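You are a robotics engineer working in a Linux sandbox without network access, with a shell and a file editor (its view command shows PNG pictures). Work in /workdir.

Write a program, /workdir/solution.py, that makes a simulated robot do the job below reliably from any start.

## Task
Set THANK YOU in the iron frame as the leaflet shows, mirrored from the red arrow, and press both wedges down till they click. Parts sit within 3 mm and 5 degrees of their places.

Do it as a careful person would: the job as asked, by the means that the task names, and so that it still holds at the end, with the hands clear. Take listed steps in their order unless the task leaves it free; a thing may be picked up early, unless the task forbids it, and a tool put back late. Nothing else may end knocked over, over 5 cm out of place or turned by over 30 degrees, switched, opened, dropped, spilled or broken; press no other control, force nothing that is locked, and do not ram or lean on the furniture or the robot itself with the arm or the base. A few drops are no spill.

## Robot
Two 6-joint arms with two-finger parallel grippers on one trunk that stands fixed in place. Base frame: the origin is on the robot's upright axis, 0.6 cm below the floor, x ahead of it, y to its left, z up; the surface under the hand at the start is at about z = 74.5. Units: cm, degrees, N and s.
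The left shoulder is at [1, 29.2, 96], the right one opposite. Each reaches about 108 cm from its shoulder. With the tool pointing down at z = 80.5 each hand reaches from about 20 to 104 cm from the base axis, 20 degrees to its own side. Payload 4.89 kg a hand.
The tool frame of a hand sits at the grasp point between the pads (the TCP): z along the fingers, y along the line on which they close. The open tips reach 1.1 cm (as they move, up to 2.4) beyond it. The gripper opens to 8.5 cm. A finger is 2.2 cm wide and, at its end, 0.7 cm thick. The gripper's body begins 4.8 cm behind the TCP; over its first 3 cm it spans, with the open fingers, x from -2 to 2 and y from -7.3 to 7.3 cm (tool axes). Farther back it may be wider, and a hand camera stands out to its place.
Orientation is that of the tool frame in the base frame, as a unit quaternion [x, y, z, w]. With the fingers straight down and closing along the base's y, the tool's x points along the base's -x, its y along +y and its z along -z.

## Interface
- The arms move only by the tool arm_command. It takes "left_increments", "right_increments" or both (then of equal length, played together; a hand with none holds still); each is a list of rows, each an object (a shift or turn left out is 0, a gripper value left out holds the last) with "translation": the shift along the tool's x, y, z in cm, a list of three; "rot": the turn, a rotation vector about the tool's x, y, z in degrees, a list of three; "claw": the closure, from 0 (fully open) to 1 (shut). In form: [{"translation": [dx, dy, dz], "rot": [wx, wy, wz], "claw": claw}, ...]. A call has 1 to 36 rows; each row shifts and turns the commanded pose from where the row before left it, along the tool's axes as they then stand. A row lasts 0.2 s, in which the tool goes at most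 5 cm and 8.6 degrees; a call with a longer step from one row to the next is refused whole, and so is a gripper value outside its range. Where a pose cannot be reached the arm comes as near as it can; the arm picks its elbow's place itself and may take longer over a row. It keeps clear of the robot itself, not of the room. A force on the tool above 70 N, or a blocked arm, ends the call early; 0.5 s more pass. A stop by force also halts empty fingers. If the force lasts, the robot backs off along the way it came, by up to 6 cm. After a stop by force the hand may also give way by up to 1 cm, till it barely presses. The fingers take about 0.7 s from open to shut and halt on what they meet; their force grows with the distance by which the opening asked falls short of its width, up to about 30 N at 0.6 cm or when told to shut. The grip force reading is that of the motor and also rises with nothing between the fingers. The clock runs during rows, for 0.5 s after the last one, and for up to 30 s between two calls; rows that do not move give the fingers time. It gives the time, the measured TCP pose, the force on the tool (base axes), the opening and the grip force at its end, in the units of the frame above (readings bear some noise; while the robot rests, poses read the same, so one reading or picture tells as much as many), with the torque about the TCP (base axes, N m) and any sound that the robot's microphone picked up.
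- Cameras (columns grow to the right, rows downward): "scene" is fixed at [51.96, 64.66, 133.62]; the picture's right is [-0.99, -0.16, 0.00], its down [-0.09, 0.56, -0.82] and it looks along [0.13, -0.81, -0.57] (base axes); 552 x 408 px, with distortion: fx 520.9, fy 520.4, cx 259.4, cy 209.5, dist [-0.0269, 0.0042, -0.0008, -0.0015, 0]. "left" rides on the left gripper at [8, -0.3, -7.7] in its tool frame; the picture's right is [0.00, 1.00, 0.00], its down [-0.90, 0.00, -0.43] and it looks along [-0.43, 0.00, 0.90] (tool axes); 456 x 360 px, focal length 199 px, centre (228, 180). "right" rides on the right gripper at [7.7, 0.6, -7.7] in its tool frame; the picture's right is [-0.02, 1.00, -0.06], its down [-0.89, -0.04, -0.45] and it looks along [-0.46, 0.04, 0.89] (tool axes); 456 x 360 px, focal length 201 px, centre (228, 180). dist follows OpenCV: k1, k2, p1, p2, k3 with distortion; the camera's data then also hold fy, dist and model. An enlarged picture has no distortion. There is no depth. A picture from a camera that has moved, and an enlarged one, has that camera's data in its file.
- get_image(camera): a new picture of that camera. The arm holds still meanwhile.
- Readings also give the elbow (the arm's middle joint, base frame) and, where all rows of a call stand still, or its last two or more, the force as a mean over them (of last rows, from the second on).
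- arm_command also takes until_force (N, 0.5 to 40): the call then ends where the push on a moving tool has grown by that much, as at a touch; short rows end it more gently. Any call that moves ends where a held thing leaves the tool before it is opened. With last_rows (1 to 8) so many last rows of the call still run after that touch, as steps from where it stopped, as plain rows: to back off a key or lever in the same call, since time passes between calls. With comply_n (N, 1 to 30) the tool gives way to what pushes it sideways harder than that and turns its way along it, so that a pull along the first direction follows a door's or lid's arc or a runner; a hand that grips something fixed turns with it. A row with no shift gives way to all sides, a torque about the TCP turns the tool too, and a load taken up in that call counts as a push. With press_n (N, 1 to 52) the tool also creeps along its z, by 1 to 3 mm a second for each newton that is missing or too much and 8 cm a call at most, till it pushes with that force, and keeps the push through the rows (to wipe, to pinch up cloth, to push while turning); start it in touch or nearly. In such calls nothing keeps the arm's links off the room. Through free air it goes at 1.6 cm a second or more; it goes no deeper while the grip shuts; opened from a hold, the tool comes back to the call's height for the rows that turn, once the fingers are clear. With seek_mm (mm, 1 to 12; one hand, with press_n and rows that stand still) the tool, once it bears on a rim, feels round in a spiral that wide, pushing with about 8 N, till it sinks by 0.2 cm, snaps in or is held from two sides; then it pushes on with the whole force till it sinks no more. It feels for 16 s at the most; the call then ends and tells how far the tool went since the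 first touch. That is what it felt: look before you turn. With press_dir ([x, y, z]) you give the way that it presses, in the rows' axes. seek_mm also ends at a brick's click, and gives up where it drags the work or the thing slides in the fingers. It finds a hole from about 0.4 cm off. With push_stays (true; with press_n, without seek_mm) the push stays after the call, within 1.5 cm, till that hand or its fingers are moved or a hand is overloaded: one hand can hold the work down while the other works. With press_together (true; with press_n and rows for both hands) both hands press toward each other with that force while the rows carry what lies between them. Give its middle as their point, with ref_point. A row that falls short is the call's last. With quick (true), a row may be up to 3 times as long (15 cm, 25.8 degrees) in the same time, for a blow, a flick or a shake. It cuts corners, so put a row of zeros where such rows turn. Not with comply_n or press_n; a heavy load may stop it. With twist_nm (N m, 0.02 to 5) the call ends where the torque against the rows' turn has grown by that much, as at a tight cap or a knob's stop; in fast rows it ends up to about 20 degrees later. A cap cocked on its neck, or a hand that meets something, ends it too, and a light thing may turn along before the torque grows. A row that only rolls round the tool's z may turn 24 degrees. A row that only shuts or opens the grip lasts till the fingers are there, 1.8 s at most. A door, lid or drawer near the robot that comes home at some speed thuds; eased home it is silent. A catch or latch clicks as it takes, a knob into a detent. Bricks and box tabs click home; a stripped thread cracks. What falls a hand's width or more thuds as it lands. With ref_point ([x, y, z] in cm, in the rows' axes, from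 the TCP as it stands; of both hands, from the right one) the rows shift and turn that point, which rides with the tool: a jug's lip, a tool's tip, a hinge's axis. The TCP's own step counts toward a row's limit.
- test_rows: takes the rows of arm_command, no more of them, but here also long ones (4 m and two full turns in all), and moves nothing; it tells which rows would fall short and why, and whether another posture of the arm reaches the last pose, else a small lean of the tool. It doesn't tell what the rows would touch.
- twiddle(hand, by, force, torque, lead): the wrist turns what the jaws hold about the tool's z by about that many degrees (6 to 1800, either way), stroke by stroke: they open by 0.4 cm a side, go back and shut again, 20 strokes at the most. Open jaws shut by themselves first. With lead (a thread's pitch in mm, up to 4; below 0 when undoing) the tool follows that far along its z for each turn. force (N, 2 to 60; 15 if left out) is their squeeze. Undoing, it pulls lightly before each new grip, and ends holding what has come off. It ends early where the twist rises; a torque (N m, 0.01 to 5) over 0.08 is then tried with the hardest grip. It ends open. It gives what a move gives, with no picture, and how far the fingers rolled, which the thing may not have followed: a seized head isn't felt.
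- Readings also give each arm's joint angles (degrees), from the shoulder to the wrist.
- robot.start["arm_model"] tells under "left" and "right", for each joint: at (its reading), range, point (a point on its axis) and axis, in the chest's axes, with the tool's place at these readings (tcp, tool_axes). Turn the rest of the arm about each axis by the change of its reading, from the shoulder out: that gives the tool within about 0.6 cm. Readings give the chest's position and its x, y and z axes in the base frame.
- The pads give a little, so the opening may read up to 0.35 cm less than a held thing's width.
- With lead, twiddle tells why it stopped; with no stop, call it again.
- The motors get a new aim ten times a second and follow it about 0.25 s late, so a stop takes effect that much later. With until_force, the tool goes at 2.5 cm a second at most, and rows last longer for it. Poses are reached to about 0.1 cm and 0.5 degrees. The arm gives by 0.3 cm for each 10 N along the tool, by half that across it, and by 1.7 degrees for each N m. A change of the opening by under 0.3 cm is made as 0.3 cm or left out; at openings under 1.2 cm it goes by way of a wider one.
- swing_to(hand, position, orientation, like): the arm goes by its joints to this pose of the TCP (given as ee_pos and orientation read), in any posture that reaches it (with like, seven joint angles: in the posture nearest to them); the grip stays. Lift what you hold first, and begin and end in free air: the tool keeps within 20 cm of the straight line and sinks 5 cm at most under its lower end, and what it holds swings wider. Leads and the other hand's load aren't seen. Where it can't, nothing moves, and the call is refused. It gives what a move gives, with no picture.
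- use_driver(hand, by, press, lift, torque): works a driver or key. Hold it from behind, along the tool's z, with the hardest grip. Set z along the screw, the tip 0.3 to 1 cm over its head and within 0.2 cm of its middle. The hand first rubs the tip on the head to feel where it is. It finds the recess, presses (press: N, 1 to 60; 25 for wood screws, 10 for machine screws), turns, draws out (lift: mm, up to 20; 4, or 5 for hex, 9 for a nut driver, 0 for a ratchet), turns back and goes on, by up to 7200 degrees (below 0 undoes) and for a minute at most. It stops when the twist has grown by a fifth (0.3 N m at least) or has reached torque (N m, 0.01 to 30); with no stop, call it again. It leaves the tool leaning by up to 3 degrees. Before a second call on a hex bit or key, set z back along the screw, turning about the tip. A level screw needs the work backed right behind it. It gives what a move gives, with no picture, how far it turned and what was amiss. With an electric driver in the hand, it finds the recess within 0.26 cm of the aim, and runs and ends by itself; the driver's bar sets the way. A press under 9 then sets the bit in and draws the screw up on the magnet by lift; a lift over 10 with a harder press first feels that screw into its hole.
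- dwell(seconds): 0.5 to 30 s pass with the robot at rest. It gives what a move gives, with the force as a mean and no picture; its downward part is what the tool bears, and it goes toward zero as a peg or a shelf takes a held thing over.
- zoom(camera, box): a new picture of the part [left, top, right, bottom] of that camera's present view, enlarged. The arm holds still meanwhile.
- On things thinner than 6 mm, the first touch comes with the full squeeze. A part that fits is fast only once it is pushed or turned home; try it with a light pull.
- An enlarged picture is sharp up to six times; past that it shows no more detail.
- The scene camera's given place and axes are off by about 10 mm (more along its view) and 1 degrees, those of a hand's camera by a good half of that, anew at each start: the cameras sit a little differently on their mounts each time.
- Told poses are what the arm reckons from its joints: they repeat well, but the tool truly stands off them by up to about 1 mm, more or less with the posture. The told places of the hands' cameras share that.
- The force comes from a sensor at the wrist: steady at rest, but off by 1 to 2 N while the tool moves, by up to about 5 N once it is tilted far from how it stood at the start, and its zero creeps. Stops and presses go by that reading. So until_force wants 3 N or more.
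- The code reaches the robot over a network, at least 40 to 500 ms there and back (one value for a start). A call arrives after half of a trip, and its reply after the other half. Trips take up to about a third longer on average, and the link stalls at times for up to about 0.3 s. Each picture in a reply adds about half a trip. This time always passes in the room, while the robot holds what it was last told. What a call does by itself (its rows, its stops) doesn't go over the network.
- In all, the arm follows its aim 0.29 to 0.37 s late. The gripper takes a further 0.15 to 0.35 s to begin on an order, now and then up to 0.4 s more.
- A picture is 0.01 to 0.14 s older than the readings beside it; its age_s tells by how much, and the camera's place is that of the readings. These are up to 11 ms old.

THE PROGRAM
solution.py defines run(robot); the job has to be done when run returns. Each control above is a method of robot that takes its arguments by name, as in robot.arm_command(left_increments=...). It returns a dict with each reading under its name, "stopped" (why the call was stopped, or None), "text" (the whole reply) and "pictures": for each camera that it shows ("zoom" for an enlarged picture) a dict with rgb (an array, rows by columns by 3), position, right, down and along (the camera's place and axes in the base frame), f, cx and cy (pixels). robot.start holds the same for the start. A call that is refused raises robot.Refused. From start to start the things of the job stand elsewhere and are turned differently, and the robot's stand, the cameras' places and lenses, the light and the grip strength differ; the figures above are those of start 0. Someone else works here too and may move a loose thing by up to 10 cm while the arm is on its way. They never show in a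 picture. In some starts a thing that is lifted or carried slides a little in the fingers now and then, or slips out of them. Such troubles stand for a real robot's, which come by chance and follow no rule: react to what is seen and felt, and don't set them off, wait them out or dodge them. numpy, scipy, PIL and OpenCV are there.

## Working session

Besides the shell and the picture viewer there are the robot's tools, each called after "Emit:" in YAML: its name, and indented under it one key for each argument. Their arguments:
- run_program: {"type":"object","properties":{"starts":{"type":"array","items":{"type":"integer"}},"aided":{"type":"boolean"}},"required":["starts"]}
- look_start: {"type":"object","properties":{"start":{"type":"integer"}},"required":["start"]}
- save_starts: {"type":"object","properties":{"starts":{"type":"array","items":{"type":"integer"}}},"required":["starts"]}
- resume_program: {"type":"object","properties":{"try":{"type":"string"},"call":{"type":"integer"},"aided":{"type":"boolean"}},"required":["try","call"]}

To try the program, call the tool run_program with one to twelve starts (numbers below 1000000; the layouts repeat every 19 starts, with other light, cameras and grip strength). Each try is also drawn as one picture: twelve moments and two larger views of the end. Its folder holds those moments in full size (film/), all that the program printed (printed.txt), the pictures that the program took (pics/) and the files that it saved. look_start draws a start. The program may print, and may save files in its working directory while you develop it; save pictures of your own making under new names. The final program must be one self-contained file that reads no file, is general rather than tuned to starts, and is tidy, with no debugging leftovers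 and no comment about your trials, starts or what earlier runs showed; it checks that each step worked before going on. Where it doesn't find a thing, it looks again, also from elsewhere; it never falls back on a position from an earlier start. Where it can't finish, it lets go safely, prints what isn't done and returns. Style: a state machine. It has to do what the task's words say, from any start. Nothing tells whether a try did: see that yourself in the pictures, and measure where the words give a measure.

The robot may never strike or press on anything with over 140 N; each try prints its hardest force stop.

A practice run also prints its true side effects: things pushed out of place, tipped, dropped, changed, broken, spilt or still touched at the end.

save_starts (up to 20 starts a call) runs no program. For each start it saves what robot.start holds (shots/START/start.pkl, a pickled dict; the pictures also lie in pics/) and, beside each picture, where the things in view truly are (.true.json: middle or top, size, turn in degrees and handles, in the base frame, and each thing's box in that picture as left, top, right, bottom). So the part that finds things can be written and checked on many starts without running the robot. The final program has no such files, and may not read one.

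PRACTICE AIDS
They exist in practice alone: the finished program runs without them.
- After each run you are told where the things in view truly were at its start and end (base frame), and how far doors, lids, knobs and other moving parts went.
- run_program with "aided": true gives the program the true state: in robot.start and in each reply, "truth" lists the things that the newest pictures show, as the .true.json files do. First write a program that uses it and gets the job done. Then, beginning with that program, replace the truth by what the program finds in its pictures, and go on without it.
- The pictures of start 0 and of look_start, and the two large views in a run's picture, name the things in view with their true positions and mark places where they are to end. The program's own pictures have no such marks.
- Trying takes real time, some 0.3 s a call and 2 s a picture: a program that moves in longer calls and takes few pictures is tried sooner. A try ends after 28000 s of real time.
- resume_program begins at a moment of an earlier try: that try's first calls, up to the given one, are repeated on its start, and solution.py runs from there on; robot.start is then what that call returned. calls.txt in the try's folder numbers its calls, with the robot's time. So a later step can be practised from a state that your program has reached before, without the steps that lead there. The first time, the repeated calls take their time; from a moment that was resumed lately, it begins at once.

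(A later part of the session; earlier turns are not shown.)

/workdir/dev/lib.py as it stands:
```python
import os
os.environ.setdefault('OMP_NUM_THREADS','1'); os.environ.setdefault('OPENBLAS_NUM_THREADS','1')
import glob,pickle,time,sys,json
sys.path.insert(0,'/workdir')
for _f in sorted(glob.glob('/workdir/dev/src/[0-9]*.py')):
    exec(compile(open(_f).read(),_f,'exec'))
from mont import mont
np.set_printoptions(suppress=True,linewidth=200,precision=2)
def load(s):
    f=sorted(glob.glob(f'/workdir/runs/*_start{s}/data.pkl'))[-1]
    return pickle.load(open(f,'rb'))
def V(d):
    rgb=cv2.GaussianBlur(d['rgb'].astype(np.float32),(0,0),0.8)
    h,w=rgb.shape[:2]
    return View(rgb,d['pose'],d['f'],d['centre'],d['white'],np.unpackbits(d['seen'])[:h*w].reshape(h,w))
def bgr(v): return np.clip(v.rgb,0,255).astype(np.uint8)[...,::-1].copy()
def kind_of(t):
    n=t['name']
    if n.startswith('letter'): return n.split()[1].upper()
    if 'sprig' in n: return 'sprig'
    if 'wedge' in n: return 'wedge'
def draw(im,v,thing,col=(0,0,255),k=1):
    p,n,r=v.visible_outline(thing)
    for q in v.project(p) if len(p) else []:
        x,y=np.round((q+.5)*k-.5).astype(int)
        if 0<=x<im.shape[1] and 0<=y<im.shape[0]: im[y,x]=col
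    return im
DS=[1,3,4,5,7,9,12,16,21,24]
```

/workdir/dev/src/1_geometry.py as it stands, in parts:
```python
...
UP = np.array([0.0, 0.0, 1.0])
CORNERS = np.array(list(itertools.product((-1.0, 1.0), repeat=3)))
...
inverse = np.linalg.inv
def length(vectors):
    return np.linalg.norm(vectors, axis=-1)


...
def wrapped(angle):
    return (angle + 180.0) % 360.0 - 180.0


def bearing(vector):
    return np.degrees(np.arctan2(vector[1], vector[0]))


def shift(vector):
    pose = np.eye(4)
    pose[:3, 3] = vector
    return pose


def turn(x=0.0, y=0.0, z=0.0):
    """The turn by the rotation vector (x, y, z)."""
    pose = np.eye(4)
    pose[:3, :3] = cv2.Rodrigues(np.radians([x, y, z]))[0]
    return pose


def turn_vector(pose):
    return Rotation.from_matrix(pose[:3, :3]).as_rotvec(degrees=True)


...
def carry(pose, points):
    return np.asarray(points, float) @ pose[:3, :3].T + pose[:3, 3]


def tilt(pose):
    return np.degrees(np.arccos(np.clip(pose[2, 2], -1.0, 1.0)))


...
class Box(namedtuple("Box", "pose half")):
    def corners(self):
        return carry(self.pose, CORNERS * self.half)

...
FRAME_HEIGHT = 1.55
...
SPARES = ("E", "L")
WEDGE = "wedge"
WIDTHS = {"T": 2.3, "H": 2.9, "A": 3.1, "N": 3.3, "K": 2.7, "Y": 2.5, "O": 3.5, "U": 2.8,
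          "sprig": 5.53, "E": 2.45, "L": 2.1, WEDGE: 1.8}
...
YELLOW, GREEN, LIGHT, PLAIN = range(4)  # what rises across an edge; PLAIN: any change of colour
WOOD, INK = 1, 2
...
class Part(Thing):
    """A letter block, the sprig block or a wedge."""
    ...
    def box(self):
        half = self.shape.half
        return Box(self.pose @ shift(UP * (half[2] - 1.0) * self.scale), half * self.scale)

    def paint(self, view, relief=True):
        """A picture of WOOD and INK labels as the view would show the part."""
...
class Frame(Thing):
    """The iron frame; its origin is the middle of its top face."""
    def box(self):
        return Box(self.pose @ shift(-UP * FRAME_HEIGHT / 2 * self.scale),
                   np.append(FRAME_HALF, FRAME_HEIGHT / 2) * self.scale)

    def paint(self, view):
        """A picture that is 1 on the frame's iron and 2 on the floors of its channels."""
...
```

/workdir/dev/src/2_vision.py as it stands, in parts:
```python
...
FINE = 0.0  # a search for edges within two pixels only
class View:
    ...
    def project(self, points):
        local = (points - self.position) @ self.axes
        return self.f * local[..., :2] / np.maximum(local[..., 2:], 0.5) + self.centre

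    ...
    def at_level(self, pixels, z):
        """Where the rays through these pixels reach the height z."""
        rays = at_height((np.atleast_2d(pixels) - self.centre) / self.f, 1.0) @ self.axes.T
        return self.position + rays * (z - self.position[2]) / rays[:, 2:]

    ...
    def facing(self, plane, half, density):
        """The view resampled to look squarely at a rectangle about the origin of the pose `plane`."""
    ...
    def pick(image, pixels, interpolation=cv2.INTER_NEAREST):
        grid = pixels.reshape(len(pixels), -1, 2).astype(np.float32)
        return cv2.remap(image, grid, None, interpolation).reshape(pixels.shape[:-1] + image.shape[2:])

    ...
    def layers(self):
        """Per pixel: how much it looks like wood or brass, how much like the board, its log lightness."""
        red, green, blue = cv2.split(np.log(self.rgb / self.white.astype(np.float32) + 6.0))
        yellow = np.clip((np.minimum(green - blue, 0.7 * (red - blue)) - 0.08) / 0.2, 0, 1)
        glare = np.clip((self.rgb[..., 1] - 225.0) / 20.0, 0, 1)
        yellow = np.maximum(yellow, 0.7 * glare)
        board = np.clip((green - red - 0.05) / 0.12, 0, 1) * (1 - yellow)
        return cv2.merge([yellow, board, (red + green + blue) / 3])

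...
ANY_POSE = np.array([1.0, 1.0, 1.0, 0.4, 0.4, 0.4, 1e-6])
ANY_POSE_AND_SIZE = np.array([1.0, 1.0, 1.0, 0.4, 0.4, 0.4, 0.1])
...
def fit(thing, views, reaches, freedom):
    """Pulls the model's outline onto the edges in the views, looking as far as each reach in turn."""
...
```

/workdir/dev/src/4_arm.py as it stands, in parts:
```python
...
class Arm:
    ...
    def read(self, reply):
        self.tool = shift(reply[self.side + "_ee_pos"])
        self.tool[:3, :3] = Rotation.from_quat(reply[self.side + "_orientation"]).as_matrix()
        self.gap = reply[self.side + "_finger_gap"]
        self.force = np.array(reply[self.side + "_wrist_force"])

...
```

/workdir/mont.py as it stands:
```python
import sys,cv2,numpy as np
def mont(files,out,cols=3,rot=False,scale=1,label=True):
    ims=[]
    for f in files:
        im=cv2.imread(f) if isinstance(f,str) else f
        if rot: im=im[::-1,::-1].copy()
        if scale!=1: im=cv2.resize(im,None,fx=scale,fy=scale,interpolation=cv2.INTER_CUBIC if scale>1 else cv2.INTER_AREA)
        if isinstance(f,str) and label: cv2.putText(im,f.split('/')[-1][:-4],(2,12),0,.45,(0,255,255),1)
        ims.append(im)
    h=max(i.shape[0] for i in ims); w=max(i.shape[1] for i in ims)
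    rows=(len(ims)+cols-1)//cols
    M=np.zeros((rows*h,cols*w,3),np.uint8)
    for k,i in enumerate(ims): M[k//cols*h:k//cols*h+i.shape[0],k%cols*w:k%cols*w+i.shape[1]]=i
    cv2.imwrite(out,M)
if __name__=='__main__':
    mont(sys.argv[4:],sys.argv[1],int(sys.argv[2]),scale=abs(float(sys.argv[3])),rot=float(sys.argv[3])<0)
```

View /workdir/tmp/m.png

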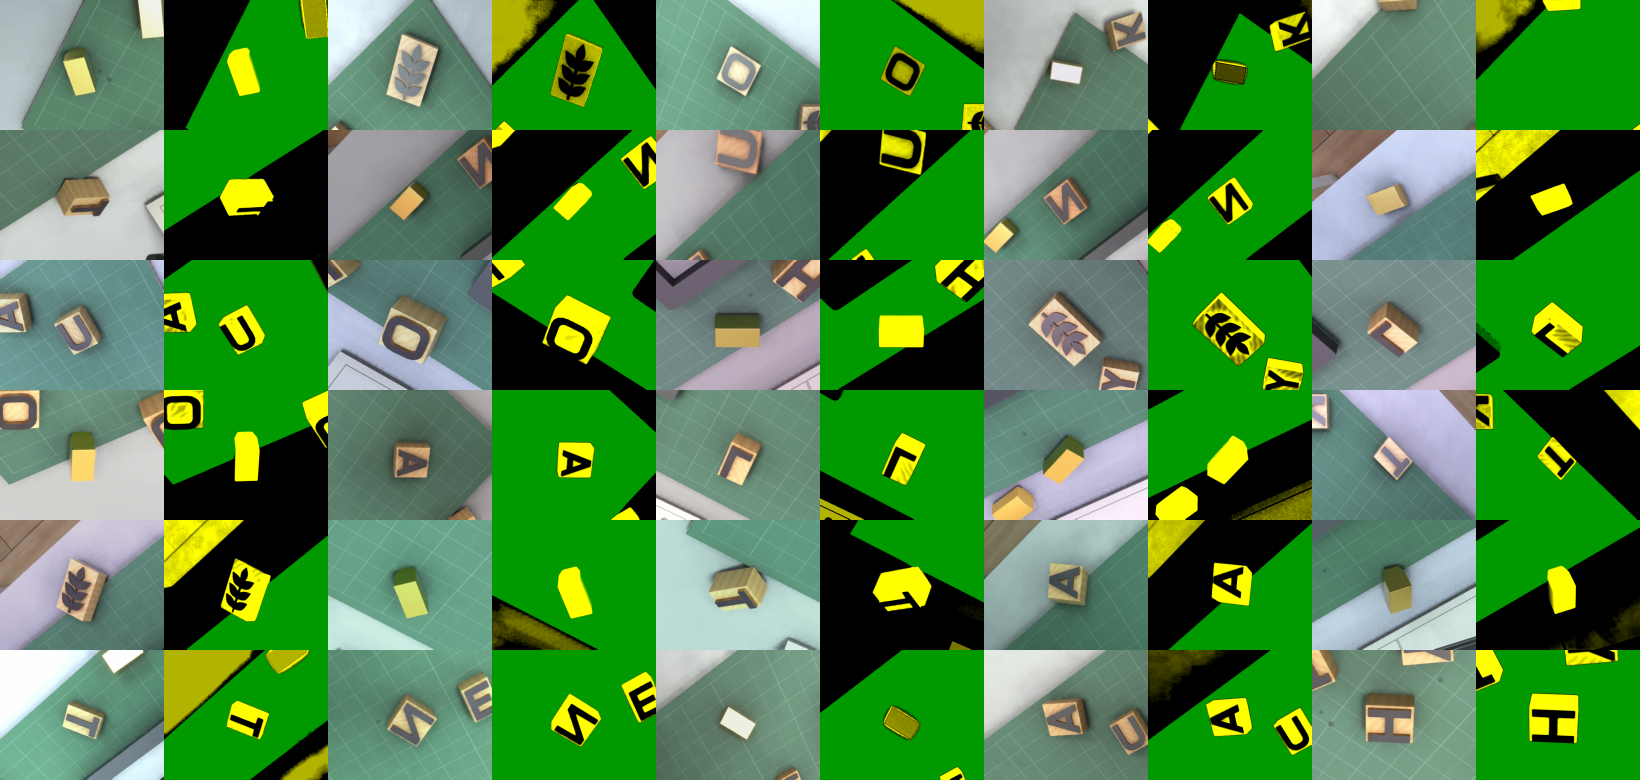

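```bash
cd /workdir && python3 - <<'EOF'
import re
p='dev/src/2_vision.py'; s=open(p).read()
s=s.replace("""        glare = np.clip((self.rgb[..., 1] - 225.0) / 20.0, 0, 1)
        yellow = np.maximum(yellow, 0.7 * glare)
""","""        glare = np.clip((green - max(green.max(), np.log(200.0)) + 0.14) / 0.07, 0, 1).astype(np.float32)
        yellow = np.maximum(yellow, 0.5 * glare)
""")
open(p,'w').write(s)
EOF
cat > dev/src/3_scene.py <<'EOF'
# ------------------------------------------------------------------------------------------------
# Finding the board, the leaflet and the parts

BOARD_THICKNESS = 0.78
EDGE_SLOPE = 20.0  # of a part that lies across the board's edge
OTHER_FACES = (turn(y=90), turn(x=90), turn(x=180), turn(y=-90), turn(x=-90))
SYMMETRIC = ("H", "N", "O", WEDGE)


def mosaic(views, plane, half, density):
    """The mean of the views' layers on a rectangle, and a view that looks squarely at it."""
    flats = [view.facing(plane, half, density) for view in views]
    seen = np.array([flat.seen for flat in flats], np.float32)[..., None]
    return (np.array([flat.layers for flat in flats]) * seen).sum(axis=0) / np.maximum(seen.sum(axis=0), 1), flats[0]


def find_board(views, frame):
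    """The green rectangle that the frame lies on."""
    plane = frame.pose @ shift(-UP * FRAME_HEIGHT * frame.scale)
    layers, flat = mosaic(views, plane, (60.0, 35.0), 4.0)
    patches, _ = ndimage.label(ndimage.binary_opening((layers[..., GREEN] > 0.5) | (frame.paint(flat) > 0),
                                                      iterations=4))
    around = patches[ndimage.binary_dilation(frame.paint(flat), iterations=20)]
    pixels = np.argwhere(patches == np.bincount(around[around > 0]).argmax())[:, ::-1]
    points = flat.at_level(pixels, plane[2, 3])
    _, _, yaw = cv2.minAreaRect(points[:, :2].astype(np.float32))
    axes = turn(z=bearing(plane[:3, 0]) + (yaw - bearing(plane[:3, 0]) + 45.0) % 90.0 - 45.0)
    low, high = np.percentile(carry(inverse(axes), points), (0.1, 99.9), axis=0)
    low[2] -= BOARD_THICKNESS
    return Box(axes @ shift((low + high) / 2), (high - low) / 2)


def grounds(board, point):
    """The planes that a part near this point may rest on: the board, the table, a slope between them."""
    local = carry(inverse(board.pose), point)
    beyond = np.abs(local[:2]) - board.half[:2]
    middle = board.pose @ shift([local[0], local[1], 0.0])
    planes = [middle @ shift(side * UP * board.half[2]) for side in (1, -1) if side * beyond.max() < 0.8]
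    for axis in np.flatnonzero(np.abs(beyond - 1.0) < 2.0):
        outward = np.eye(3)[axis] * np.sign(local[axis])
        planes.append(middle @ turn(*np.cross(UP, outward) * EDGE_SLOPE))
    return planes


def evidence(view):
    """Per pixel, how much it speaks for WOOD and for INK."""
    yellow, green = view.layers[..., YELLOW], view.layers[..., GREEN]
    plain = 1 - yellow - green
    return cv2.merge([yellow - 1.3 * green - 0.7 * plain, 0.45 * plain - 0.4 * yellow - 1.1 * green]) * view.seen[..., None]


def stencil(labels):
    return cv2.merge([np.float32(labels == WOOD), np.float32(labels == INK)])


def match_parts(views, point, guesses):
    """Each guess slid to where it matches the views best, with that match as its quality; best first."""
    density, size, reach = 6.0, 4.0, 2.0
    pairs = [(evidence(view.facing(shift(point), (size + reach,) * 2, density)),
              view.facing(shift(point), (size,) * 2, density)) for view in views]
    matches = []
    for guess in guesses:
        scores = sum(cv2.matchTemplate(image, stencil(guess.paint(small, relief=False)), cv2.TM_CCORR)
                     for image, small in pairs)
        _, score, _, (column, row) = cv2.minMaxLoc(scores)
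        offset = [column / density - reach, reach - row / density, 0.0]
        matches.append(Part(guess.kind, shift(offset) @ guess.pose, guess.scale, score / density ** 2 / len(views)))
    return sorted(matches, key=lambda match: -match.quality)


def resting_guesses(kinds, faces, planes, scale):
    for kind, face, plane in itertools.product(kinds, faces, planes):
        lift = shift(-UP * Part(kind, face, scale).box().corners()[:, 2].min())
        for yaw in range(0, 180 if kind in SYMMETRIC and abs(face[2, 2]) > 0.5 else 360, 15):
            yield Part(kind, plane @ turn(z=yaw) @ lift @ face, scale)


def part_spots(views, plane, half):
    """Points of the rectangle where something of a part's size looks like wood or brass; plainest first."""
    density = 4.0
    layers, flat = mosaic(views, plane, np.add(half, 6.0), density)
    yellow = ndimage.grey_closing(layers[..., YELLOW], size=5)
    yellow = ndimage.gaussian_filter(ndimage.white_tophat(yellow, size=32), 0.9 * density)
    pixels = np.argwhere((yellow == ndimage.maximum_filter(yellow, size=13)) & (yellow > 0.25))
    pixels = pixels[np.argsort(-yellow[tuple(pixels.T)]), ::-1]
    points = flat.at_level(pixels, plane[2, 3])
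    return points[(np.abs(carry(inverse(plane), points))[:, :2] < half).all(axis=1)]
EOF
cat > tmp/a.py <<'EOF'
exec(open('/workdir/dev/lib.py').read())
ims=[]
for s in DS:
    D=load(s); fr=Frame('frame',*D['frame'])
    views=[V(x['over']) for c,T,st in D['scan'] for x in st]
    TT={}
    for d in D['cal']+[x['over'] for c,T,st in D['scan'] for x in st]:
        for t in d['truth']: TT[t['name'],tuple(t['centre'])]=t
    t0=time.time(); b=find_board(views,fr); tb=[t for t in TT.values() if 'project board' in t['name']][0]
    print(s,b.pose[:3,3],b.half*2,round(bearing(b.pose[:3,0]),1),tb['centre'],tb['size'],tb['yaw'],round(time.time()-t0,2))
    pl=b.pose@shift([0,0,1.6]); half=b.half[:2]+5
    P=part_spots(views,pl,half)
    tp=np.array([t['centre'] for t in TT.values() if kind_of(t)])
    d=length(P[:,None,:2]-tp[None,:,:2]); print('   ',len(P),len(tp),d.min(0),'ghosts',np.flatnonzero(d.min(1)>1.5))
    l,flat=mosaic(views,pl,half+6,6.); im=(np.dstack([0*l[...,0],l[...,1]*.6+l[...,0],l[...,0]])*255).clip(0,255).astype(np.uint8)
    for q in flat.project(P): cv2.circle(im,tuple(q.astype(int)),3,(0,0,255),-1)
    ims.append(im)
mont(ims,'/workdir/tmp/m.png',3,False,.9)
EOF
python3 tmp/a.py
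```

```text
1 [75.72  7.63 74.19] [71.25 29.25  0.78] -76.2 [75.7, 7.7, 74.2] [71.6, 29.4, 0.8] -76.0 0.11
    18 13 [0.41 0.26 0.8  0.92 0.54 0.74 0.12 0.2  2.15 0.35 0.36 0.65 0.69] ghosts [11 13 14 15 16 17]
3 [60.45 13.09 74.45] [67.75 28.    0.78] -84.6 [60.6, 13.1, 74.4] [67.9, 28.4, 0.8] -84.0 0.08
    16 13 [0.97 0.9  1.33 0.94 0.1  0.12 0.9  0.61 1.67 0.17 0.5  0.59 0.35] ghosts [ 6 11 14 15]
4 [65.74  5.01 74.17] [71.   27.75  0.78] -93.6 [65.8, 4.9, 74.1] [71.3, 27.9, 0.8] -93.0 0.08
    14 13 [0.34 0.48 0.55 0.05 0.69 0.52 0.47 0.18 1.62 0.11 0.69 0.44 0.2 ] ghosts [10 13]
5 [ 51.01 -39.6   73.46] [68.   28.25  0.78] -120.7 [51.1, -39.5, 73.5] [68.1, 28.0, 0.8] -121.0 0.06
    15 13 [0.23 0.26 0.8  0.61 0.4  0.26 0.86 0.48 1.68 0.17 0.23 0.27 0.55] ghosts [ 1 13 14]
7 [68.82  3.86 74.25] [66.75 28.25  0.78] -89.7 [68.9, 3.9, 74.2] [66.9, 28.8, 0.8] -90.0 0.09
    14 13 [0.51 0.6  1.06 0.67 0.94 0.95 0.37 0.97 1.57 0.24 0.42 0.44 1.02] ghosts [11 12]
9 [61.79 10.2  74.53] [69.25 28.25  0.78] -87.7 [61.9, 10.2, 74.5] [69.4, 28.7, 0.8] -88.0 0.07
    17 13 [0.34 0.55 0.48 0.24 0.73 0.04 0.78 1.09 1.3  0.23 0.32 0.72 0.66] ghosts [13 14 15 16]
12 [ 66.15 -19.7   74.36] [67.71 29.01  0.78] -104.4 [66.3, -19.8, 74.2] [67.8, 29.3, 0.8] -104.0 0.07
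    14 13 [0.32 0.44 0.61 0.59 0.29 0.24 1.21 0.71 1.73 0.98 0.22 0.65 0.3 ] ghosts [11 13]
16 [75.75 15.94 75.05] [68.75 27.75  0.78] -86.2 [75.8, 15.8, 75.0] [69.3, 28.3, 0.8] -86.0 0.07
    16 13 [0.98 1.   0.68 0.47 0.88 0.57 0.54 0.74 1.78 0.06 0.11 0.7  0.28] ghosts [12 13 14 15]
21 [65.28 -2.23 75.1 ] [67.25 28.25  0.78] -95.6 [65.2, -2.3, 75.0] [67.6, 28.7, 0.8] -96.0 0.08
    14 13 [0.25 3.25 0.67 0.56 0.44 0.11 0.42 0.52 1.88 0.27 1.17 0.4  0.47] ghosts [ 8 12 13]
24 [ 50.98 -39.48  73.63] [67.75 27.54  0.78] -120.7 [51.1, -39.5, 73.5] [68.1, 28.0, 0.8] -121.0 0.08
    16 13 [0.69 0.91 0.4  0.58 0.61 0.2  0.59 0.12 1.82 0.66 0.09 0.92 0.27] ghosts [ 3 13 14 15]
```

View /workdir/tmp/m.png

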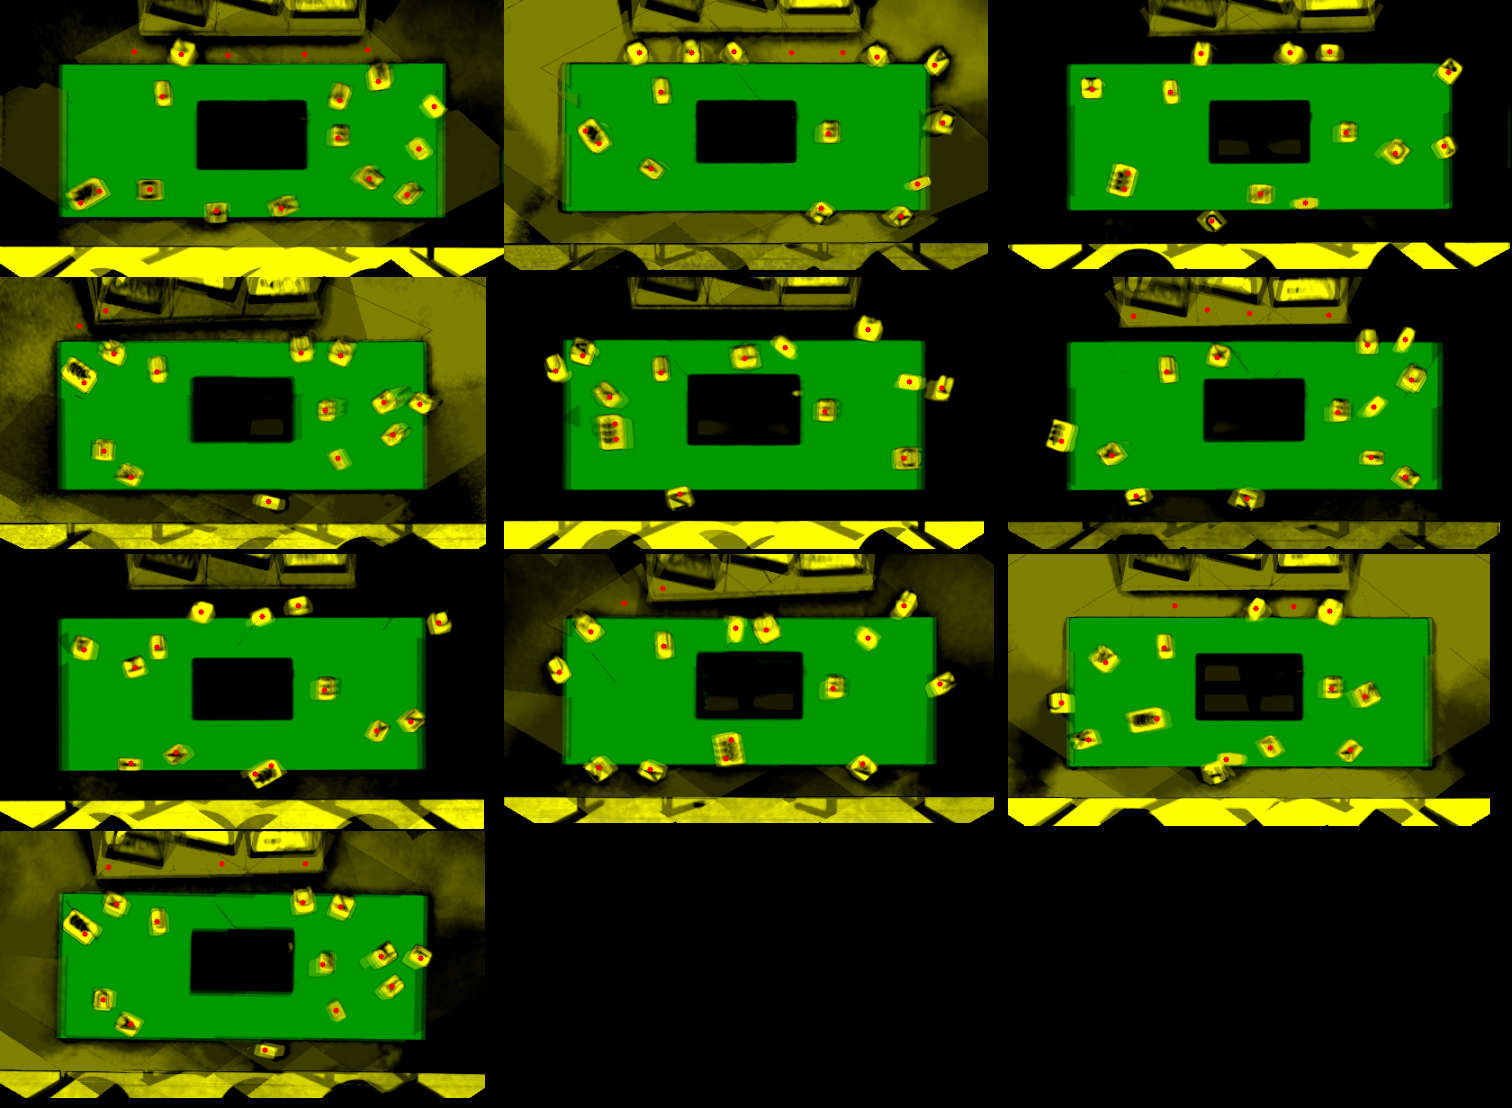

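```bash
cd /workdir && cat >> dev/lib.py <<'EOF'
def truths(D):
    TT={}
    for d in D['cal']+[x['over'] for c,T,st in D['scan'] for x in st]:
        for t in d['truth']: TT[t['name'],tuple(t['centre'])]=t
    return list(TT.values())
EOF
cat > tmp/a.py <<'EOF'
exec(open('/workdir/dev/lib.py').read())
def agreement(part,views):
    return np.mean([(evidence(v)*stencil(part.paint(v))).sum()/v.density(part.position)**2 for v in views])
def differ(a,b):
    if a.kind!=b.kind: return True
    return all(length(turn_vector(inverse(a.pose)@b.pose@turn(z=z)))>25 for z in ((0,180) if a.kind in SYMMETRIC else (0,)))
for s in map(int,sys.argv[1:]):
    D=load(s); fr=Frame('frame',*D['frame'])
    allv=[V(x['over']) for c,T,st in D['scan'] for x in st]
    b=find_board(allv,fr); rng=np.random.default_rng(s)
    for t in truths(D):
        k=kind_of(t)
        if not k: continue
        p=np.array([*(t['centre'][:2]+rng.uniform(-.7,.7,2)),b.pose[2,3]+1.6])
        views=[v for v in allv if v.pick(v.seen,v.project(p+CORNERS*(2,2,1))).all()]
        views=sorted(views,key=lambda v:-v.density(p))[:3]
        t0=time.time()
        M=match_parts(views,p,resting_guesses(WIDTHS,[np.eye(4)],grounds(b,p),fr.scale)); t1=time.time()
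        R=[]
        for m in M:
            if all(differ(m,r) for r in R): R.append(m)
            if len(R)==6: break
        F=[fit(m,views,(.5,.35,.25,.15,FINE),ANY_POSE_AND_SIZE if m.kind in SPARES else ANY_POSE) for m in R]
        A=[agreement(f,views) for f in F]
        o=np.argsort([-f.quality for f in F]); f=F[o[0]]; r=[i for i in o if differ(F[i],f)][0]
        dy=wrapped(bearing(f.pose[:3,0])-t['yaw']); 
        if k in SYMMETRIC: dy=(dy+90)%180-90
        print(s,k.ljust(5),'OK ' if f.kind==k and abs(dy)<8 else 'BAD',len(views),'rank',o[0],'q %.2f/%.2f %s'%(f.quality,F[r].quality,F[r].kind),'a %.1f/%.1f'%(A[o[0]],max(A[i] for i in o if differ(F[i],f))),f.box().pose[:3,3]-t['centre'],'dy %.1f tilt %.1f/%s'%(dy,tilt(f.pose),t.get('tilt')),'t %.1f %.1f'%(t1-t0,time.time()-t1))
EOF
python3 tmp/a.py 1 3 4 5 7 > tmp/o1.txt & python3 tmp/a.py 9 12 16 21 24 > tmp/o2.txt; wait; head -39 tmp/o1.txt; echo; cat tmp/o1.txt tmp/o2.txt | awk '{split($8,q,"/"); if ($3=="BAD" || q[1]<0.75 || q[1]-q[2]<0.15 || $6>1) print}'
```

```text
1 T     OK  3 rank 0 q 0.79/0.68 Y a 6.5/5.8 [ 0.04 -0.01  0.01] dy -0.0 tilt 0.6/0 t 0.9 0.2
1 H     OK  3 rank 0 q 0.90/0.78 U a 6.4/4.4 [-0.02 -0.04 -0.14] dy -0.8 tilt 0.8/0 t 2.3 0.1
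1 A     OK  3 rank 0 q 0.77/0.66 Y a 8.7/6.8 [ 0.22  0.02 -0.02] dy -0.7 tilt 1.7/0 t 0.8 0.2
1 N     OK  3 rank 0 q 0.72/0.69 K a 10.0/9.3 [-0.05 -0.03 -0.07] dy 0.9 tilt 12.4/12 t 1.6 0.2
1 K     OK  3 rank 0 q 0.82/0.63 Y a 5.6/3.3 [0.01 0.02 0.01] dy 0.1 tilt 1.2/0 t 0.9 0.2
1 Y     OK  3 rank 1 q 0.85/0.69 T a 6.8/6.5 [ 0.1  -0.03  0.08] dy 1.0 tilt 2.0/0 t 0.9 0.2
1 O     OK  3 rank 0 q 0.91/0.87 O a 7.1/7.0 [-0.06 -0.03 -0.08] dy 0.2 tilt 0.8/0 t 0.9 0.2
1 U     OK  3 rank 0 q 0.83/0.77 L a 6.7/5.0 [ 0.06  0.   -0.05] dy 0.3 tilt 0.4/0 t 0.9 0.3
1 sprig OK  3 rank 0 q 0.83/0.68 sprig a 12.9/11.5 [ 0.03 -0.05 -0.05] dy 0.1 tilt 0.7/0 t 0.9 0.3
1 wedge OK  3 rank 1 q 0.77/0.64 L a 6.1/3.2 [ 0.12 -0.01  0.  ] dy 0.4 tilt 2.1/0 t 0.9 0.1
1 wedge OK  2 rank 1 q 0.84/0.53 L a 7.6/4.7 [ 0.16 -0.08 -0.02] dy -1.5 tilt 1.2/0 t 0.5 0.1
1 E     OK  3 rank 0 q 0.81/0.73 E a 4.4/3.5 [ 0.07  0.06 -0.02] dy -0.4 tilt 0.7/0 t 0.9 0.2
1 L     OK  3 rank 2 q 0.83/0.70 wedge a 6.0/4.6 [-0.03 -0.04 -0.09] dy 0.3 tilt 1.7/0 t 0.9 0.2
3 T     OK  2 rank 2 q 0.77/0.69 L a 6.3/6.5 [-0.04 -0.01 -0.08] dy -2.2 tilt 16.7/18 t 1.8 0.1
3 H     OK  2 rank 0 q 0.75/0.69 U a 7.6/6.6 [ 0.08  0.03 -0.14] dy 1.1 tilt 22.0/21 t 1.8 0.1
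3 A     OK  2 rank 1 q 0.73/0.38 Y a 6.1/6.6 [ 0.04 -0.04 -0.25] dy 0.5 tilt 15.1/13 t 1.3 0.2
3 N     BAD 3 rank 1 q 0.53/0.51 K a 5.5/5.9 [0.17 0.09 0.18] dy 1.2 tilt 18.2/0 t 1.9 0.2
3 K     OK  2 rank 0 q 0.84/0.59 E a 5.4/4.5 [ 0.07  0.01 -0.08] dy 0.6 tilt 14.9/15 t 1.2 0.1
3 Y     OK  3 rank 0 q 0.85/0.63 T a 5.1/4.6 [0.04 0.09 0.02] dy -0.5 tilt 1.6/0 t 0.9 0.2
3 O     OK  2 rank 4 q 0.74/0.68 O a 5.4/5.5 [-0.05 -0.   -0.07] dy -1.1 tilt 1.5/0 t 0.6 0.1
3 U     BAD 3 rank 4 q 0.68/0.56 wedge a 7.9/7.4 [ 0.05 -0.05 -0.01] dy 0.8 tilt 18.7/15 t 1.7 0.2
3 sprig OK  2 rank 0 q 0.85/0.76 sprig a 9.9/8.8 [-0.02  0.1   0.04] dy 0.2 tilt 1.6/0 t 0.6 0.1
3 wedge OK  2 rank 1 q 0.74/0.49 T a 5.2/5.1 [ 0.14  0.08 -0.19] dy 1.7 tilt 16.2/17 t 1.1 0.1
3 wedge OK  3 rank 0 q 0.69/0.52 L a 3.7/2.2 [-0.08 -0.   -0.16] dy -0.4 tilt 3.7/0 t 0.9 0.2
3 E     OK  3 rank 0 q 0.85/0.70 E a 5.4/4.3 [ 0.1   0.03 -0.31] dy -0.5 tilt 0.8/0 t 0.8 0.2
3 L     OK  3 rank 0 q 0.82/0.71 T a 5.7/5.3 [-0.    0.06  0.01] dy -1.0 tilt 3.4/0 t 0.8 0.2
4 T     OK  3 rank 1 q 0.85/0.62 L a 6.1/6.5 [-0.15 -0.03 -0.01] dy -1.6 tilt 1.6/0 t 1.7 0.2
4 H     OK  2 rank 0 q 0.84/0.78 U a 6.8/6.2 [0.05 0.02 0.06] dy 0.2 tilt 2.3/0 t 0.6 0.1
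4 A     OK  2 rank 0 q 0.84/0.72 Y a 7.1/8.0 [-0.   -0.14 -0.13] dy 0.4 tilt 2.2/0 t 1.7 0.1
4 N     OK  3 rank 0 q 0.88/0.75 U a 7.2/5.9 [-0.02  0.03 -0.06] dy -0.3 tilt 0.9/0 t 0.9 0.2
4 K     OK  3 rank 1 q 0.68/0.59 E a 7.6/8.0 [ 0.   -0.09  0.06] dy -0.4 tilt 24.1/26 t 1.8 0.2
4 Y     OK  3 rank 3 q 0.77/0.66 T a 6.9/7.2 [-0.04 -0.04  0.04] dy 0.7 tilt 17.5/17 t 1.7 0.2
4 O     BAD 3 rank 1 q 0.83/0.80 O a 7.3/7.5 [-0.12 -0.05 -0.04] dy 89.5 tilt 0.3/0 t 0.9 0.2
4 U     OK  2 rank 0 q 0.82/0.67 H a 6.8/6.4 [-0.05  0.03 -0.02] dy -0.7 tilt 0.6/0 t 1.1 0.1
4 sprig OK  3 rank 0 q 0.78/0.63 sprig a 13.5/12.1 [-0.06  0.03  0.13] dy 0.1 tilt 1.2/0 t 0.8 0.2
4 wedge OK  3 rank 3 q 0.91/0.48 L a 4.7/4.3 [-0.03 -0.03 -0.01] dy -0.1 tilt 2.4/0 t 2.5 0.2
4 wedge OK  3 rank 1 q 0.79/0.68 L a 5.7/5.3 [-0.09 -0.14  0.06] dy 1.2 tilt 15.4/90 t 1.7 0.2
4 E     OK  3 rank 1 q 0.82/0.71 E a 4.9/4.1 [-0.07 -0.   -0.03] dy 0.5 tilt 3.2/0 t 0.8 0.2
4 L     OK  3 rank 3 q 0.82/0.67 T a 6.0/5.7 [-0.06 -0.07  0.11] dy -0.4 tilt 1.3/0 t 0.9 0.2

1 T     OK  3 rank 0 q 0.79/0.68 Y a 6.5/5.8 [ 0.04 -0.01  0.01] dy -0.0 tilt 0.6/0 t 0.9 0.2
1 H     OK  3 rank 0 q 0.90/0.78 U a 6.4/4.4 [-0.02 -0.04 -0.14] dy -0.8 tilt 0.8/0 t 2.3 0.1
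1 A     OK  3 rank 0 q 0.77/0.66 Y a 8.7/6.8 [ 0.22  0.02 -0.02] dy -0.7 tilt 1.7/0 t 0.8 0.2
1 N     OK  3 rank 0 q 0.72/0.69 K a 10.0/9.3 [-0.05 -0.03 -0.07] dy 0.9 tilt 12.4/12 t 1.6 0.2
1 O     OK  3 rank 0 q 0.91/0.87 O a 7.1/7.0 [-0.06 -0.03 -0.08] dy 0.2 tilt 0.8/0 t 0.9 0.2
1 U     OK  3 rank 0 q 0.83/0.77 L a 6.7/5.0 [ 0.06  0.   -0.05] dy 0.3 tilt 0.4/0 t 0.9 0.3
1 sprig OK  3 rank 0 q 0.83/0.68 sprig a 12.9/11.5 [ 0.03 -0.05 -0.05] dy 0.1 tilt 0.7/0 t 0.9 0.3
1 wedge OK  3 rank 1 q 0.77/0.64 L a 6.1/3.2 [ 0.12 -0.01  0.  ] dy 0.4 tilt 2.1/0 t 0.9 0.1
1 E     OK  3 rank 0 q 0.81/0.73 E a 4.4/3.5 [ 0.07  0.06 -0.02] dy -0.4 tilt 0.7/0 t 0.9 0.2
1 L     OK  3 rank 2 q 0.83/0.70 wedge a 6.0/4.6 [-0.03 -0.04 -0.09] dy 0.3 tilt 1.7/0 t 0.9 0.2
3 T     OK  2 rank 2 q 0.77/0.69 L a 6.3/6.5 [-0.04 -0.01 -0.08] dy -2.2 tilt 16.7/18 t 1.8 0.1
3 H     OK  2 rank 0 q 0.75/0.69 U a 7.6/6.6 [ 0.08  0.03 -0.14] dy 1.1 tilt 22.0/21 t 1.8 0.1
3 A     OK  2 rank 1 q 0.73/0.38 Y a 6.1/6.6 [ 0.04 -0.04 -0.25] dy 0.5 tilt 15.1/13 t 1.3 0.2
3 N     BAD 3 rank 1 q 0.53/0.51 K a 5.5/5.9 [0.17 0.09 0.18] dy 1.2 tilt 18.2/0 t 1.9 0.2
3 O     OK  2 rank 4 q 0.74/0.68 O a 5.4/5.5 [-0.05 -0.   -0.07] dy -1.1 tilt 1.5/0 t 0.6 0.1
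3 U     BAD 3 rank 4 q 0.68/0.56 wedge a 7.9/7.4 [ 0.05 -0.05 -0.01] dy 0.8 tilt 18.7/15 t 1.7 0.2
3 sprig OK  2 rank 0 q 0.85/0.76 sprig a 9.9/8.8 [-0.02  0.1   0.04] dy 0.2 tilt 1.6/0 t 0.6 0.1
3 wedge OK  2 rank 1 q 0.74/0.49 T a 5.2/5.1 [ 0.14  0.08 -0.19] dy 1.7 tilt 16.2/17 t 1.1 0.1
3 wedge OK  3 rank 0 q 0.69/0.52 L a 3.7/2.2 [-0.08 -0.   -0.16] dy -0.4 tilt 3.7/0 t 0.9 0.2
3 L     OK  3 rank 0 q 0.82/0.71 T a 5.7/5.3 [-0.    0.06  0.01] dy -1.0 tilt 3.4/0 t 0.8 0.2
4 H     OK  2 rank 0 q 0.84/0.78 U a 6.8/6.2 [0.05 0.02 0.06] dy 0.2 tilt 2.3/0 t 0.6 0.1
4 A     OK  2 rank 0 q 0.84/0.72 Y a 7.1/8.0 [-0.   -0.14 -0.13] dy 0.4 tilt 2.2/0 t 1.7 0.1
4 N     OK  3 rank 0 q 0.88/0.75 U a 7.2/5.9 [-0.02  0.03 -0.06] dy -0.3 tilt 0.9/0 t 0.9 0.2
4 K     OK  3 rank 1 q 0.68/0.59 E a 7.6/8.0 [ 0.   -0.09  0.06] dy -0.4 tilt 24.1/26 t 1.8 0.2
4 Y     OK  3 rank 3 q 0.77/0.66 T a 6.9/7.2 [-0.04 -0.04  0.04] dy 0.7 tilt 17.5/17 t 1.7 0.2
4 O     BAD 3 rank 1 q 0.83/0.80 O a 7.3/7.5 [-0.12 -0.05 -0.04] dy 89.5 tilt 0.3/0 t 0.9 0.2
4 U     OK  2 rank 0 q 0.82/0.67 H a 6.8/6.4 [-0.05  0.03 -0.02] dy -0.7 tilt 0.6/0 t 1.1 0.1
4 wedge OK  3 rank 3 q 0.91/0.48 L a 4.7/4.3 [-0.03 -0.03 -0.01] dy -0.1 tilt 2.4/0 t 2.5 0.2
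4 wedge OK  3 rank 1 q 0.79/0.68 L a 5.7/5.3 [-0.09 -0.14  0.06] dy 1.2 tilt 15.4/90 t 1.7 0.2
4 E     OK  3 rank 1 q 0.82/0.71 E a 4.9/4.1 [-0.07 -0.   -0.03] dy 0.5 tilt 3.2/0 t 0.8 0.2
4 L     OK  3 rank 3 q 0.82/0.67 T a 6.0/5.7 [-0.06 -0.07  0.11] dy -0.4 tilt 1.3/0 t 0.9 0.2
5 T     BAD 2 rank 2 q 0.78/0.77 T a 5.4/6.6 [ 0.02 -0.06  0.1 ] dy -2.7 tilt 5.2/0 t 0.6 0.1
5 H     OK  3 rank 2 q 0.73/0.54 wedge a 4.6/4.0 [-0.04  0.1   0.12] dy 0.4 tilt 3.2/0 t 0.9 0.2
5 A     OK  3 rank 0 q 0.73/0.56 T a 8.3/6.2 [-0.18 -0.02  0.25] dy -0.0 tilt 0.8/0 t 0.9 0.2
5 N     OK  3 rank 0 q 0.70/0.64 U a 7.2/6.4 [-0.21  0.15  0.53] dy 1.6 tilt 5.0/0 t 0.9 0.2
5 K     BAD 3 rank 2 q 0.70/0.63 A a 5.6/5.8 [-0.05  0.03  0.19] dy -179.3 tilt 3.5/0 t 0.9 0.2
5 Y     OK  3 rank 0 q 0.73/0.67 T a 5.2/5.4 [-0.13  0.05  0.19] dy 1.5 tilt 1.8/0 t 0.9 0.2
5 O     BAD 3 rank 2 q 0.69/0.68 O a 6.3/6.9 [ 0.28 -0.07 -0.12] dy -90.0 tilt 1.2/0 t 0.9 0.2
5 U     BAD 3 rank 2 q 0.76/0.75 U a 6.4/6.8 [-0.04  0.16 -0.1 ] dy -3.9 tilt 9.7/0 t 0.9 0.2
5 sprig OK  2 rank 0 q 0.86/0.74 sprig a 13.3/12.1 [ 0.1  -0.01 -0.  ] dy 0.4 tilt 2.0/0 t 0.6 0.1
5 wedge BAD 3 rank 1 q 0.55/0.55 L a 6.7/6.6 [-0.18 -0.07  0.3 ] dy 9.8 tilt 18.0/90 t 1.8 0.2
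5 wedge OK  3 rank 0 q 0.67/0.44 L a 2.8/2.0 [-0.18  0.09 -0.  ] dy -0.1 tilt 4.7/0 t 0.9 0.2
5 E     BAD 3 rank 3 q 0.67/0.65 E a 2.0/2.9 [-0.24  0.25  0.54] dy 179.5 tilt 1.4/0 t 0.9 0.2
5 L     BAD 3 rank 2 q 0.60/0.59 L a 5.1/5.2 [ 0.35 -0.02 -0.58] dy -178.7 tilt 7.6/0 t 0.9 0.2
7 T     OK  2 rank 1 q 0.81/0.74 T a 6.6/6.3 [ 0.03 -0.07 -0.01] dy 0.5 tilt 2.1/0 t 0.6 0.2
7 H     OK  3 rank 0 q 0.85/0.79 K a 8.0/7.4 [-0.13 -0.12 -0.09] dy 0.1 tilt 1.7/0 t 0.9 0.2
7 K     BAD 2 rank 5 q 0.73/0.73 L a 9.5/10.6 [-0.62  0.11 -0.11] dy -176.5 tilt 33.4/20 t 1.2 0.1
7 O     OK  3 rank 0 q 0.82/0.79 O a 8.7/8.8 [-0.02 -0.1  -0.04] dy 0.1 tilt 0.7/0 t 0.9 0.2
7 U     OK  2 rank 0 q 0.78/0.73 U a 8.7/8.0 [-0.06 -0.09 -0.05] dy 0.5 tilt 13.5/14 t 1.2 0.1
7 sprig OK  3 rank 0 q 0.89/0.75 sprig a 14.7/11.8 [-0.04 -0.09 -0.03] dy -0.1 tilt 1.4/0 t 0.9 0.2
7 wedge OK  2 rank 0 q 0.74/0.43 L a 6.5/3.9 [-0.06 -0.12  0.06] dy -2.3 tilt 2.4/0 t 0.6 0.1
7 E     OK  3 rank 1 q 0.88/0.74 E a 5.7/4.8 [-0.11 -0.03 -0.13] dy 1.2 tilt 2.0/0 t 0.9 0.2
7 L     OK  3 rank 0 q 0.82/0.71 L a 4.7/3.8 [-0.08 -0.08  0.05] dy 0.6 tilt 0.6/0 t 1.0 0.2
9 T     OK  3 rank 0 q 0.76/0.69 T a 5.5/4.6 [ 0.02  0.05 -0.19] dy -0.9 tilt 1.0/0 t 0.9 0.2
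9 H     OK  3 rank 0 q 0.74/0.65 K a 6.9/5.6 [-0.03  0.12 -0.1 ] dy 0.8 tilt 1.1/0 t 0.9 0.2
9 K     OK  3 rank 0 q 0.82/0.76 Y a 5.8/5.6 [-0.12  0.04 -0.05] dy -0.3 tilt 1.9/0 t 0.8 0.2
9 O     OK  2 rank 1 q 0.86/0.83 O a 7.1/6.9 [-0.09 -0.13 -0.21] dy -0.6 tilt 0.8/0 t 0.6 0.1
9 U     OK  3 rank 1 q 0.78/0.74 U a 6.7/6.8 [ 0.05 -0.16 -0.3 ] dy -1.1 tilt 2.1/0 t 2.5 0.2
9 sprig OK  3 rank 2 q 0.81/0.69 sprig a 13.4/12.4 [ 0.   -0.05  0.07] dy -0.4 tilt 12.0/12 t 1.5 0.2
9 wedge OK  3 rank 0 q 0.73/0.54 L a 6.3/3.0 [-0.03 -0.12 -0.17] dy -0.6 tilt 1.7/0 t 0.9 0.2
9 E     OK  3 rank 0 q 0.75/0.69 E a 5.9/5.0 [-0.03 -0.03 -0.25] dy 0.2 tilt 1.4/0 t 0.7 0.1
12 T     OK  3 rank 0 q 0.90/0.76 Y a 5.2/4.4 [-0.01  0.13 -0.07] dy -0.1 tilt 2.6/0 t 2.2 0.2
12 H     OK  3 rank 0 q 0.87/0.78 U a 7.0/5.6 [-0.   -0.03 -0.2 ] dy 0.1 tilt 0.7/0 t 0.8 0.2
12 N     OK  3 rank 0 q 0.81/0.72 E a 7.1/6.3 [-0.06  0.04  0.1 ] dy -1.3 tilt 1.1/0 t 0.7 0.2
12 K     OK  3 rank 0 q 0.84/0.71 Y a 6.0/3.8 [ 0.02  0.03 -0.09] dy 0.0 tilt 1.5/0 t 0.6 0.1
12 O     OK  2 rank 0 q 0.71/0.71 O a 6.0/5.8 [-0.13 -0.05 -0.15] dy -1.5 tilt 2.1/0 t 0.6 0.1
12 U     OK  3 rank 3 q 0.78/0.77 L a 7.9/8.8 [-0.09 -0.04 -0.16] dy -4.5 tilt 25.6/22 t 2.4 0.1
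12 sprig OK  3 rank 0 q 0.83/0.70 sprig a 12.5/10.7 [-0.01 -0.05 -0.02] dy -0.6 tilt 14.0/14 t 1.3 0.2
12 wedge OK  3 rank 1 q 0.86/0.72 T a 6.9/6.3 [-0.09 -0.12 -0.13] dy -2.0 tilt 16.1/90 t 1.6 0.1
12 wedge OK  2 rank 3 q 0.75/0.55 L a 5.5/5.6 [-0.2  -0.01  0.01] dy -0.9 tilt 1.0/0 t 1.7 0.1
16 T     BAD 2 rank 0 q 0.82/0.81 T a 7.7/7.9 [-0.    0.02  0.07] dy 179.7 tilt 15.0/12 t 0.9 0.1
16 H     OK  2 rank 0 q 0.77/0.70 U a 8.2/7.4 [ 0.09 -0.13 -0.08] dy -1.8 tilt 2.0/0 t 0.4 0.1
16 A     OK  3 rank 0 q 0.71/0.58 K a 10.7/7.8 [-0.05  0.11 -0.11] dy -0.3 tilt 19.1/19 t 2.0 0.2
16 Y     OK  2 rank 0 q 0.70/0.61 T a 7.0/7.4 [ 0.21  0.58 -0.45] dy -0.3 tilt 17.1/17 t 1.2 0.1
16 O     OK  3 rank 1 q 0.77/0.76 O a 9.1/9.3 [-0.15 -0.14  0.14] dy -0.4 tilt 1.6/0 t 0.9 0.2
16 U     OK  2 rank 0 q 0.77/0.69 U a 8.0/8.8 [ 0.09 -0.03 -0.06] dy 0.4 tilt 16.3/17 t 1.2 0.1
16 E     OK  3 rank 0 q 0.76/0.71 Y a 5.8/4.6 [-0.    0.11  0.01] dy -0.4 tilt 0.9/0 t 0.9 0.2
16 L     OK  3 rank 0 q 0.77/0.72 T a 6.7/6.1 [-0.06 -0.09 -0.08] dy -0.8 tilt 2.9/0 t 0.9 0.2
21 T     OK  3 rank 0 q 0.87/0.80 T a 7.5/6.3 [ 0.05  0.15 -0.07] dy -0.6 tilt 2.2/0 t 0.9 0.2
21 H     OK  3 rank 1 q 0.83/0.70 U a 10.0/10.1 [ 0.12  0.05 -0.04] dy -0.0 tilt 15.6/15 t 1.7 0.2
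21 N     OK  3 rank 0 q 0.83/0.69 U a 9.0/6.7 [ 0.09  0.09 -0.16] dy 0.2 tilt 1.6/0 t 0.9 0.2
21 K     OK  3 rank 0 q 0.83/0.70 Y a 8.0/6.1 [-0.02  0.1   0.1 ] dy 0.0 tilt 0.4/0 t 0.9 0.2
21 O     BAD 3 rank 0 q 0.75/0.71 O a 10.2/10.5 [ 0.05  0.1  -0.02] dy -87.4 tilt 18.9/18 t 1.7 0.2
21 U     OK  3 rank 0 q 0.69/0.66 U a 9.1/8.3 [0.02 0.03 0.14] dy -0.3 tilt 17.8/18 t 1.6 0.2
21 wedge OK  2 rank 2 q 0.86/0.62 L a 6.5/6.4 [ 0.16  0.12 -0.11] dy -1.7 tilt 20.9/22 t 1.1 0.1
21 wedge OK  3 rank 2 q 0.81/0.38 sprig a 5.7/8.9 [ 0.13  0.11 -0.05] dy 0.5 tilt 1.9/0 t 0.8 0.2
21 E     OK  3 rank 0 q 0.87/0.76 E a 6.1/5.2 [ 0.07  0.13 -0.17] dy 0.7 tilt 0.6/0 t 0.8 0.2
21 L     OK  3 rank 0 q 0.86/0.76 T a 6.9/5.9 [ 0.13  0.1  -0.08] dy 0.5 tilt 3.9/0 t 0.8 0.2
24 T     OK  2 rank 0 q 0.80/0.78 Y a 6.2/6.7 [-0.09 -0.03 -0.1 ] dy -0.6 tilt 0.7/0 t 1.6 0.1
24 H     OK  2 rank 0 q 0.87/0.80 U a 6.6/5.1 [ 0.01 -0.06 -0.17] dy -0.8 tilt 1.2/0 t 0.5 0.1
24 A     OK  3 rank 0 q 0.69/0.54 Y a 6.7/5.2 [ 0.06  0.26 -0.27] dy -0.9 tilt 2.1/0 t 0.8 0.2
24 N     OK  3 rank 0 q 0.72/0.58 H a 7.4/6.7 [-0.12 -0.29  0.09] dy -1.5 tilt 2.2/0 t 0.8 0.2
24 K     OK  3 rank 0 q 0.65/0.65 N a 5.0/5.5 [-0.04 -0.27 -0.36] dy 0.6 tilt 0.9/0 t 0.8 0.2
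24 Y     OK  3 rank 1 q 0.75/0.67 wedge a 5.7/5.6 [0.03 0.06 0.03] dy -0.1 tilt 2.2/0 t 0.8 0.2
24 O     OK  3 rank 0 q 0.74/0.69 O a 6.7/6.8 [-0.15 -0.21 -0.34] dy -1.6 tilt 0.8/0 t 1.6 0.2
24 U     OK  3 rank 0 q 0.72/0.70 U a 5.8/5.2 [ 0.12  0.1  -0.09] dy -0.7 tilt 2.9/0 t 0.8 0.1
24 sprig OK  2 rank 0 q 0.83/0.72 sprig a 13.7/12.5 [ 0.07 -0.18 -0.23] dy -1.1 tilt 1.6/0 t 0.5 0.1
24 wedge OK  2 rank 3 q 0.82/0.62 L a 5.6/5.3 [ 0.12  0.22 -0.21] dy -1.8 tilt 17.2/90 t 1.0 0.1
24 wedge OK  3 rank 0 q 0.52/0.36 L a 2.5/1.1 [-0.09 -0.01 -0.44] dy -2.2 tilt 5.2/0 t 0.8 0.1
24 E     OK  3 rank 1 q 0.79/0.74 E a 3.2/3.0 [ 0.22 -0.13 -0.13] dy -0.9 tilt 1.0/0 t 0.8 0.1
24 L     OK  3 rank 0 q 0.80/0.67 E a 5.9/5.6 [-0.2  -0.03 -0.3 ] dy 0.2 tilt 3.5/0 t 0.8 0.2
```

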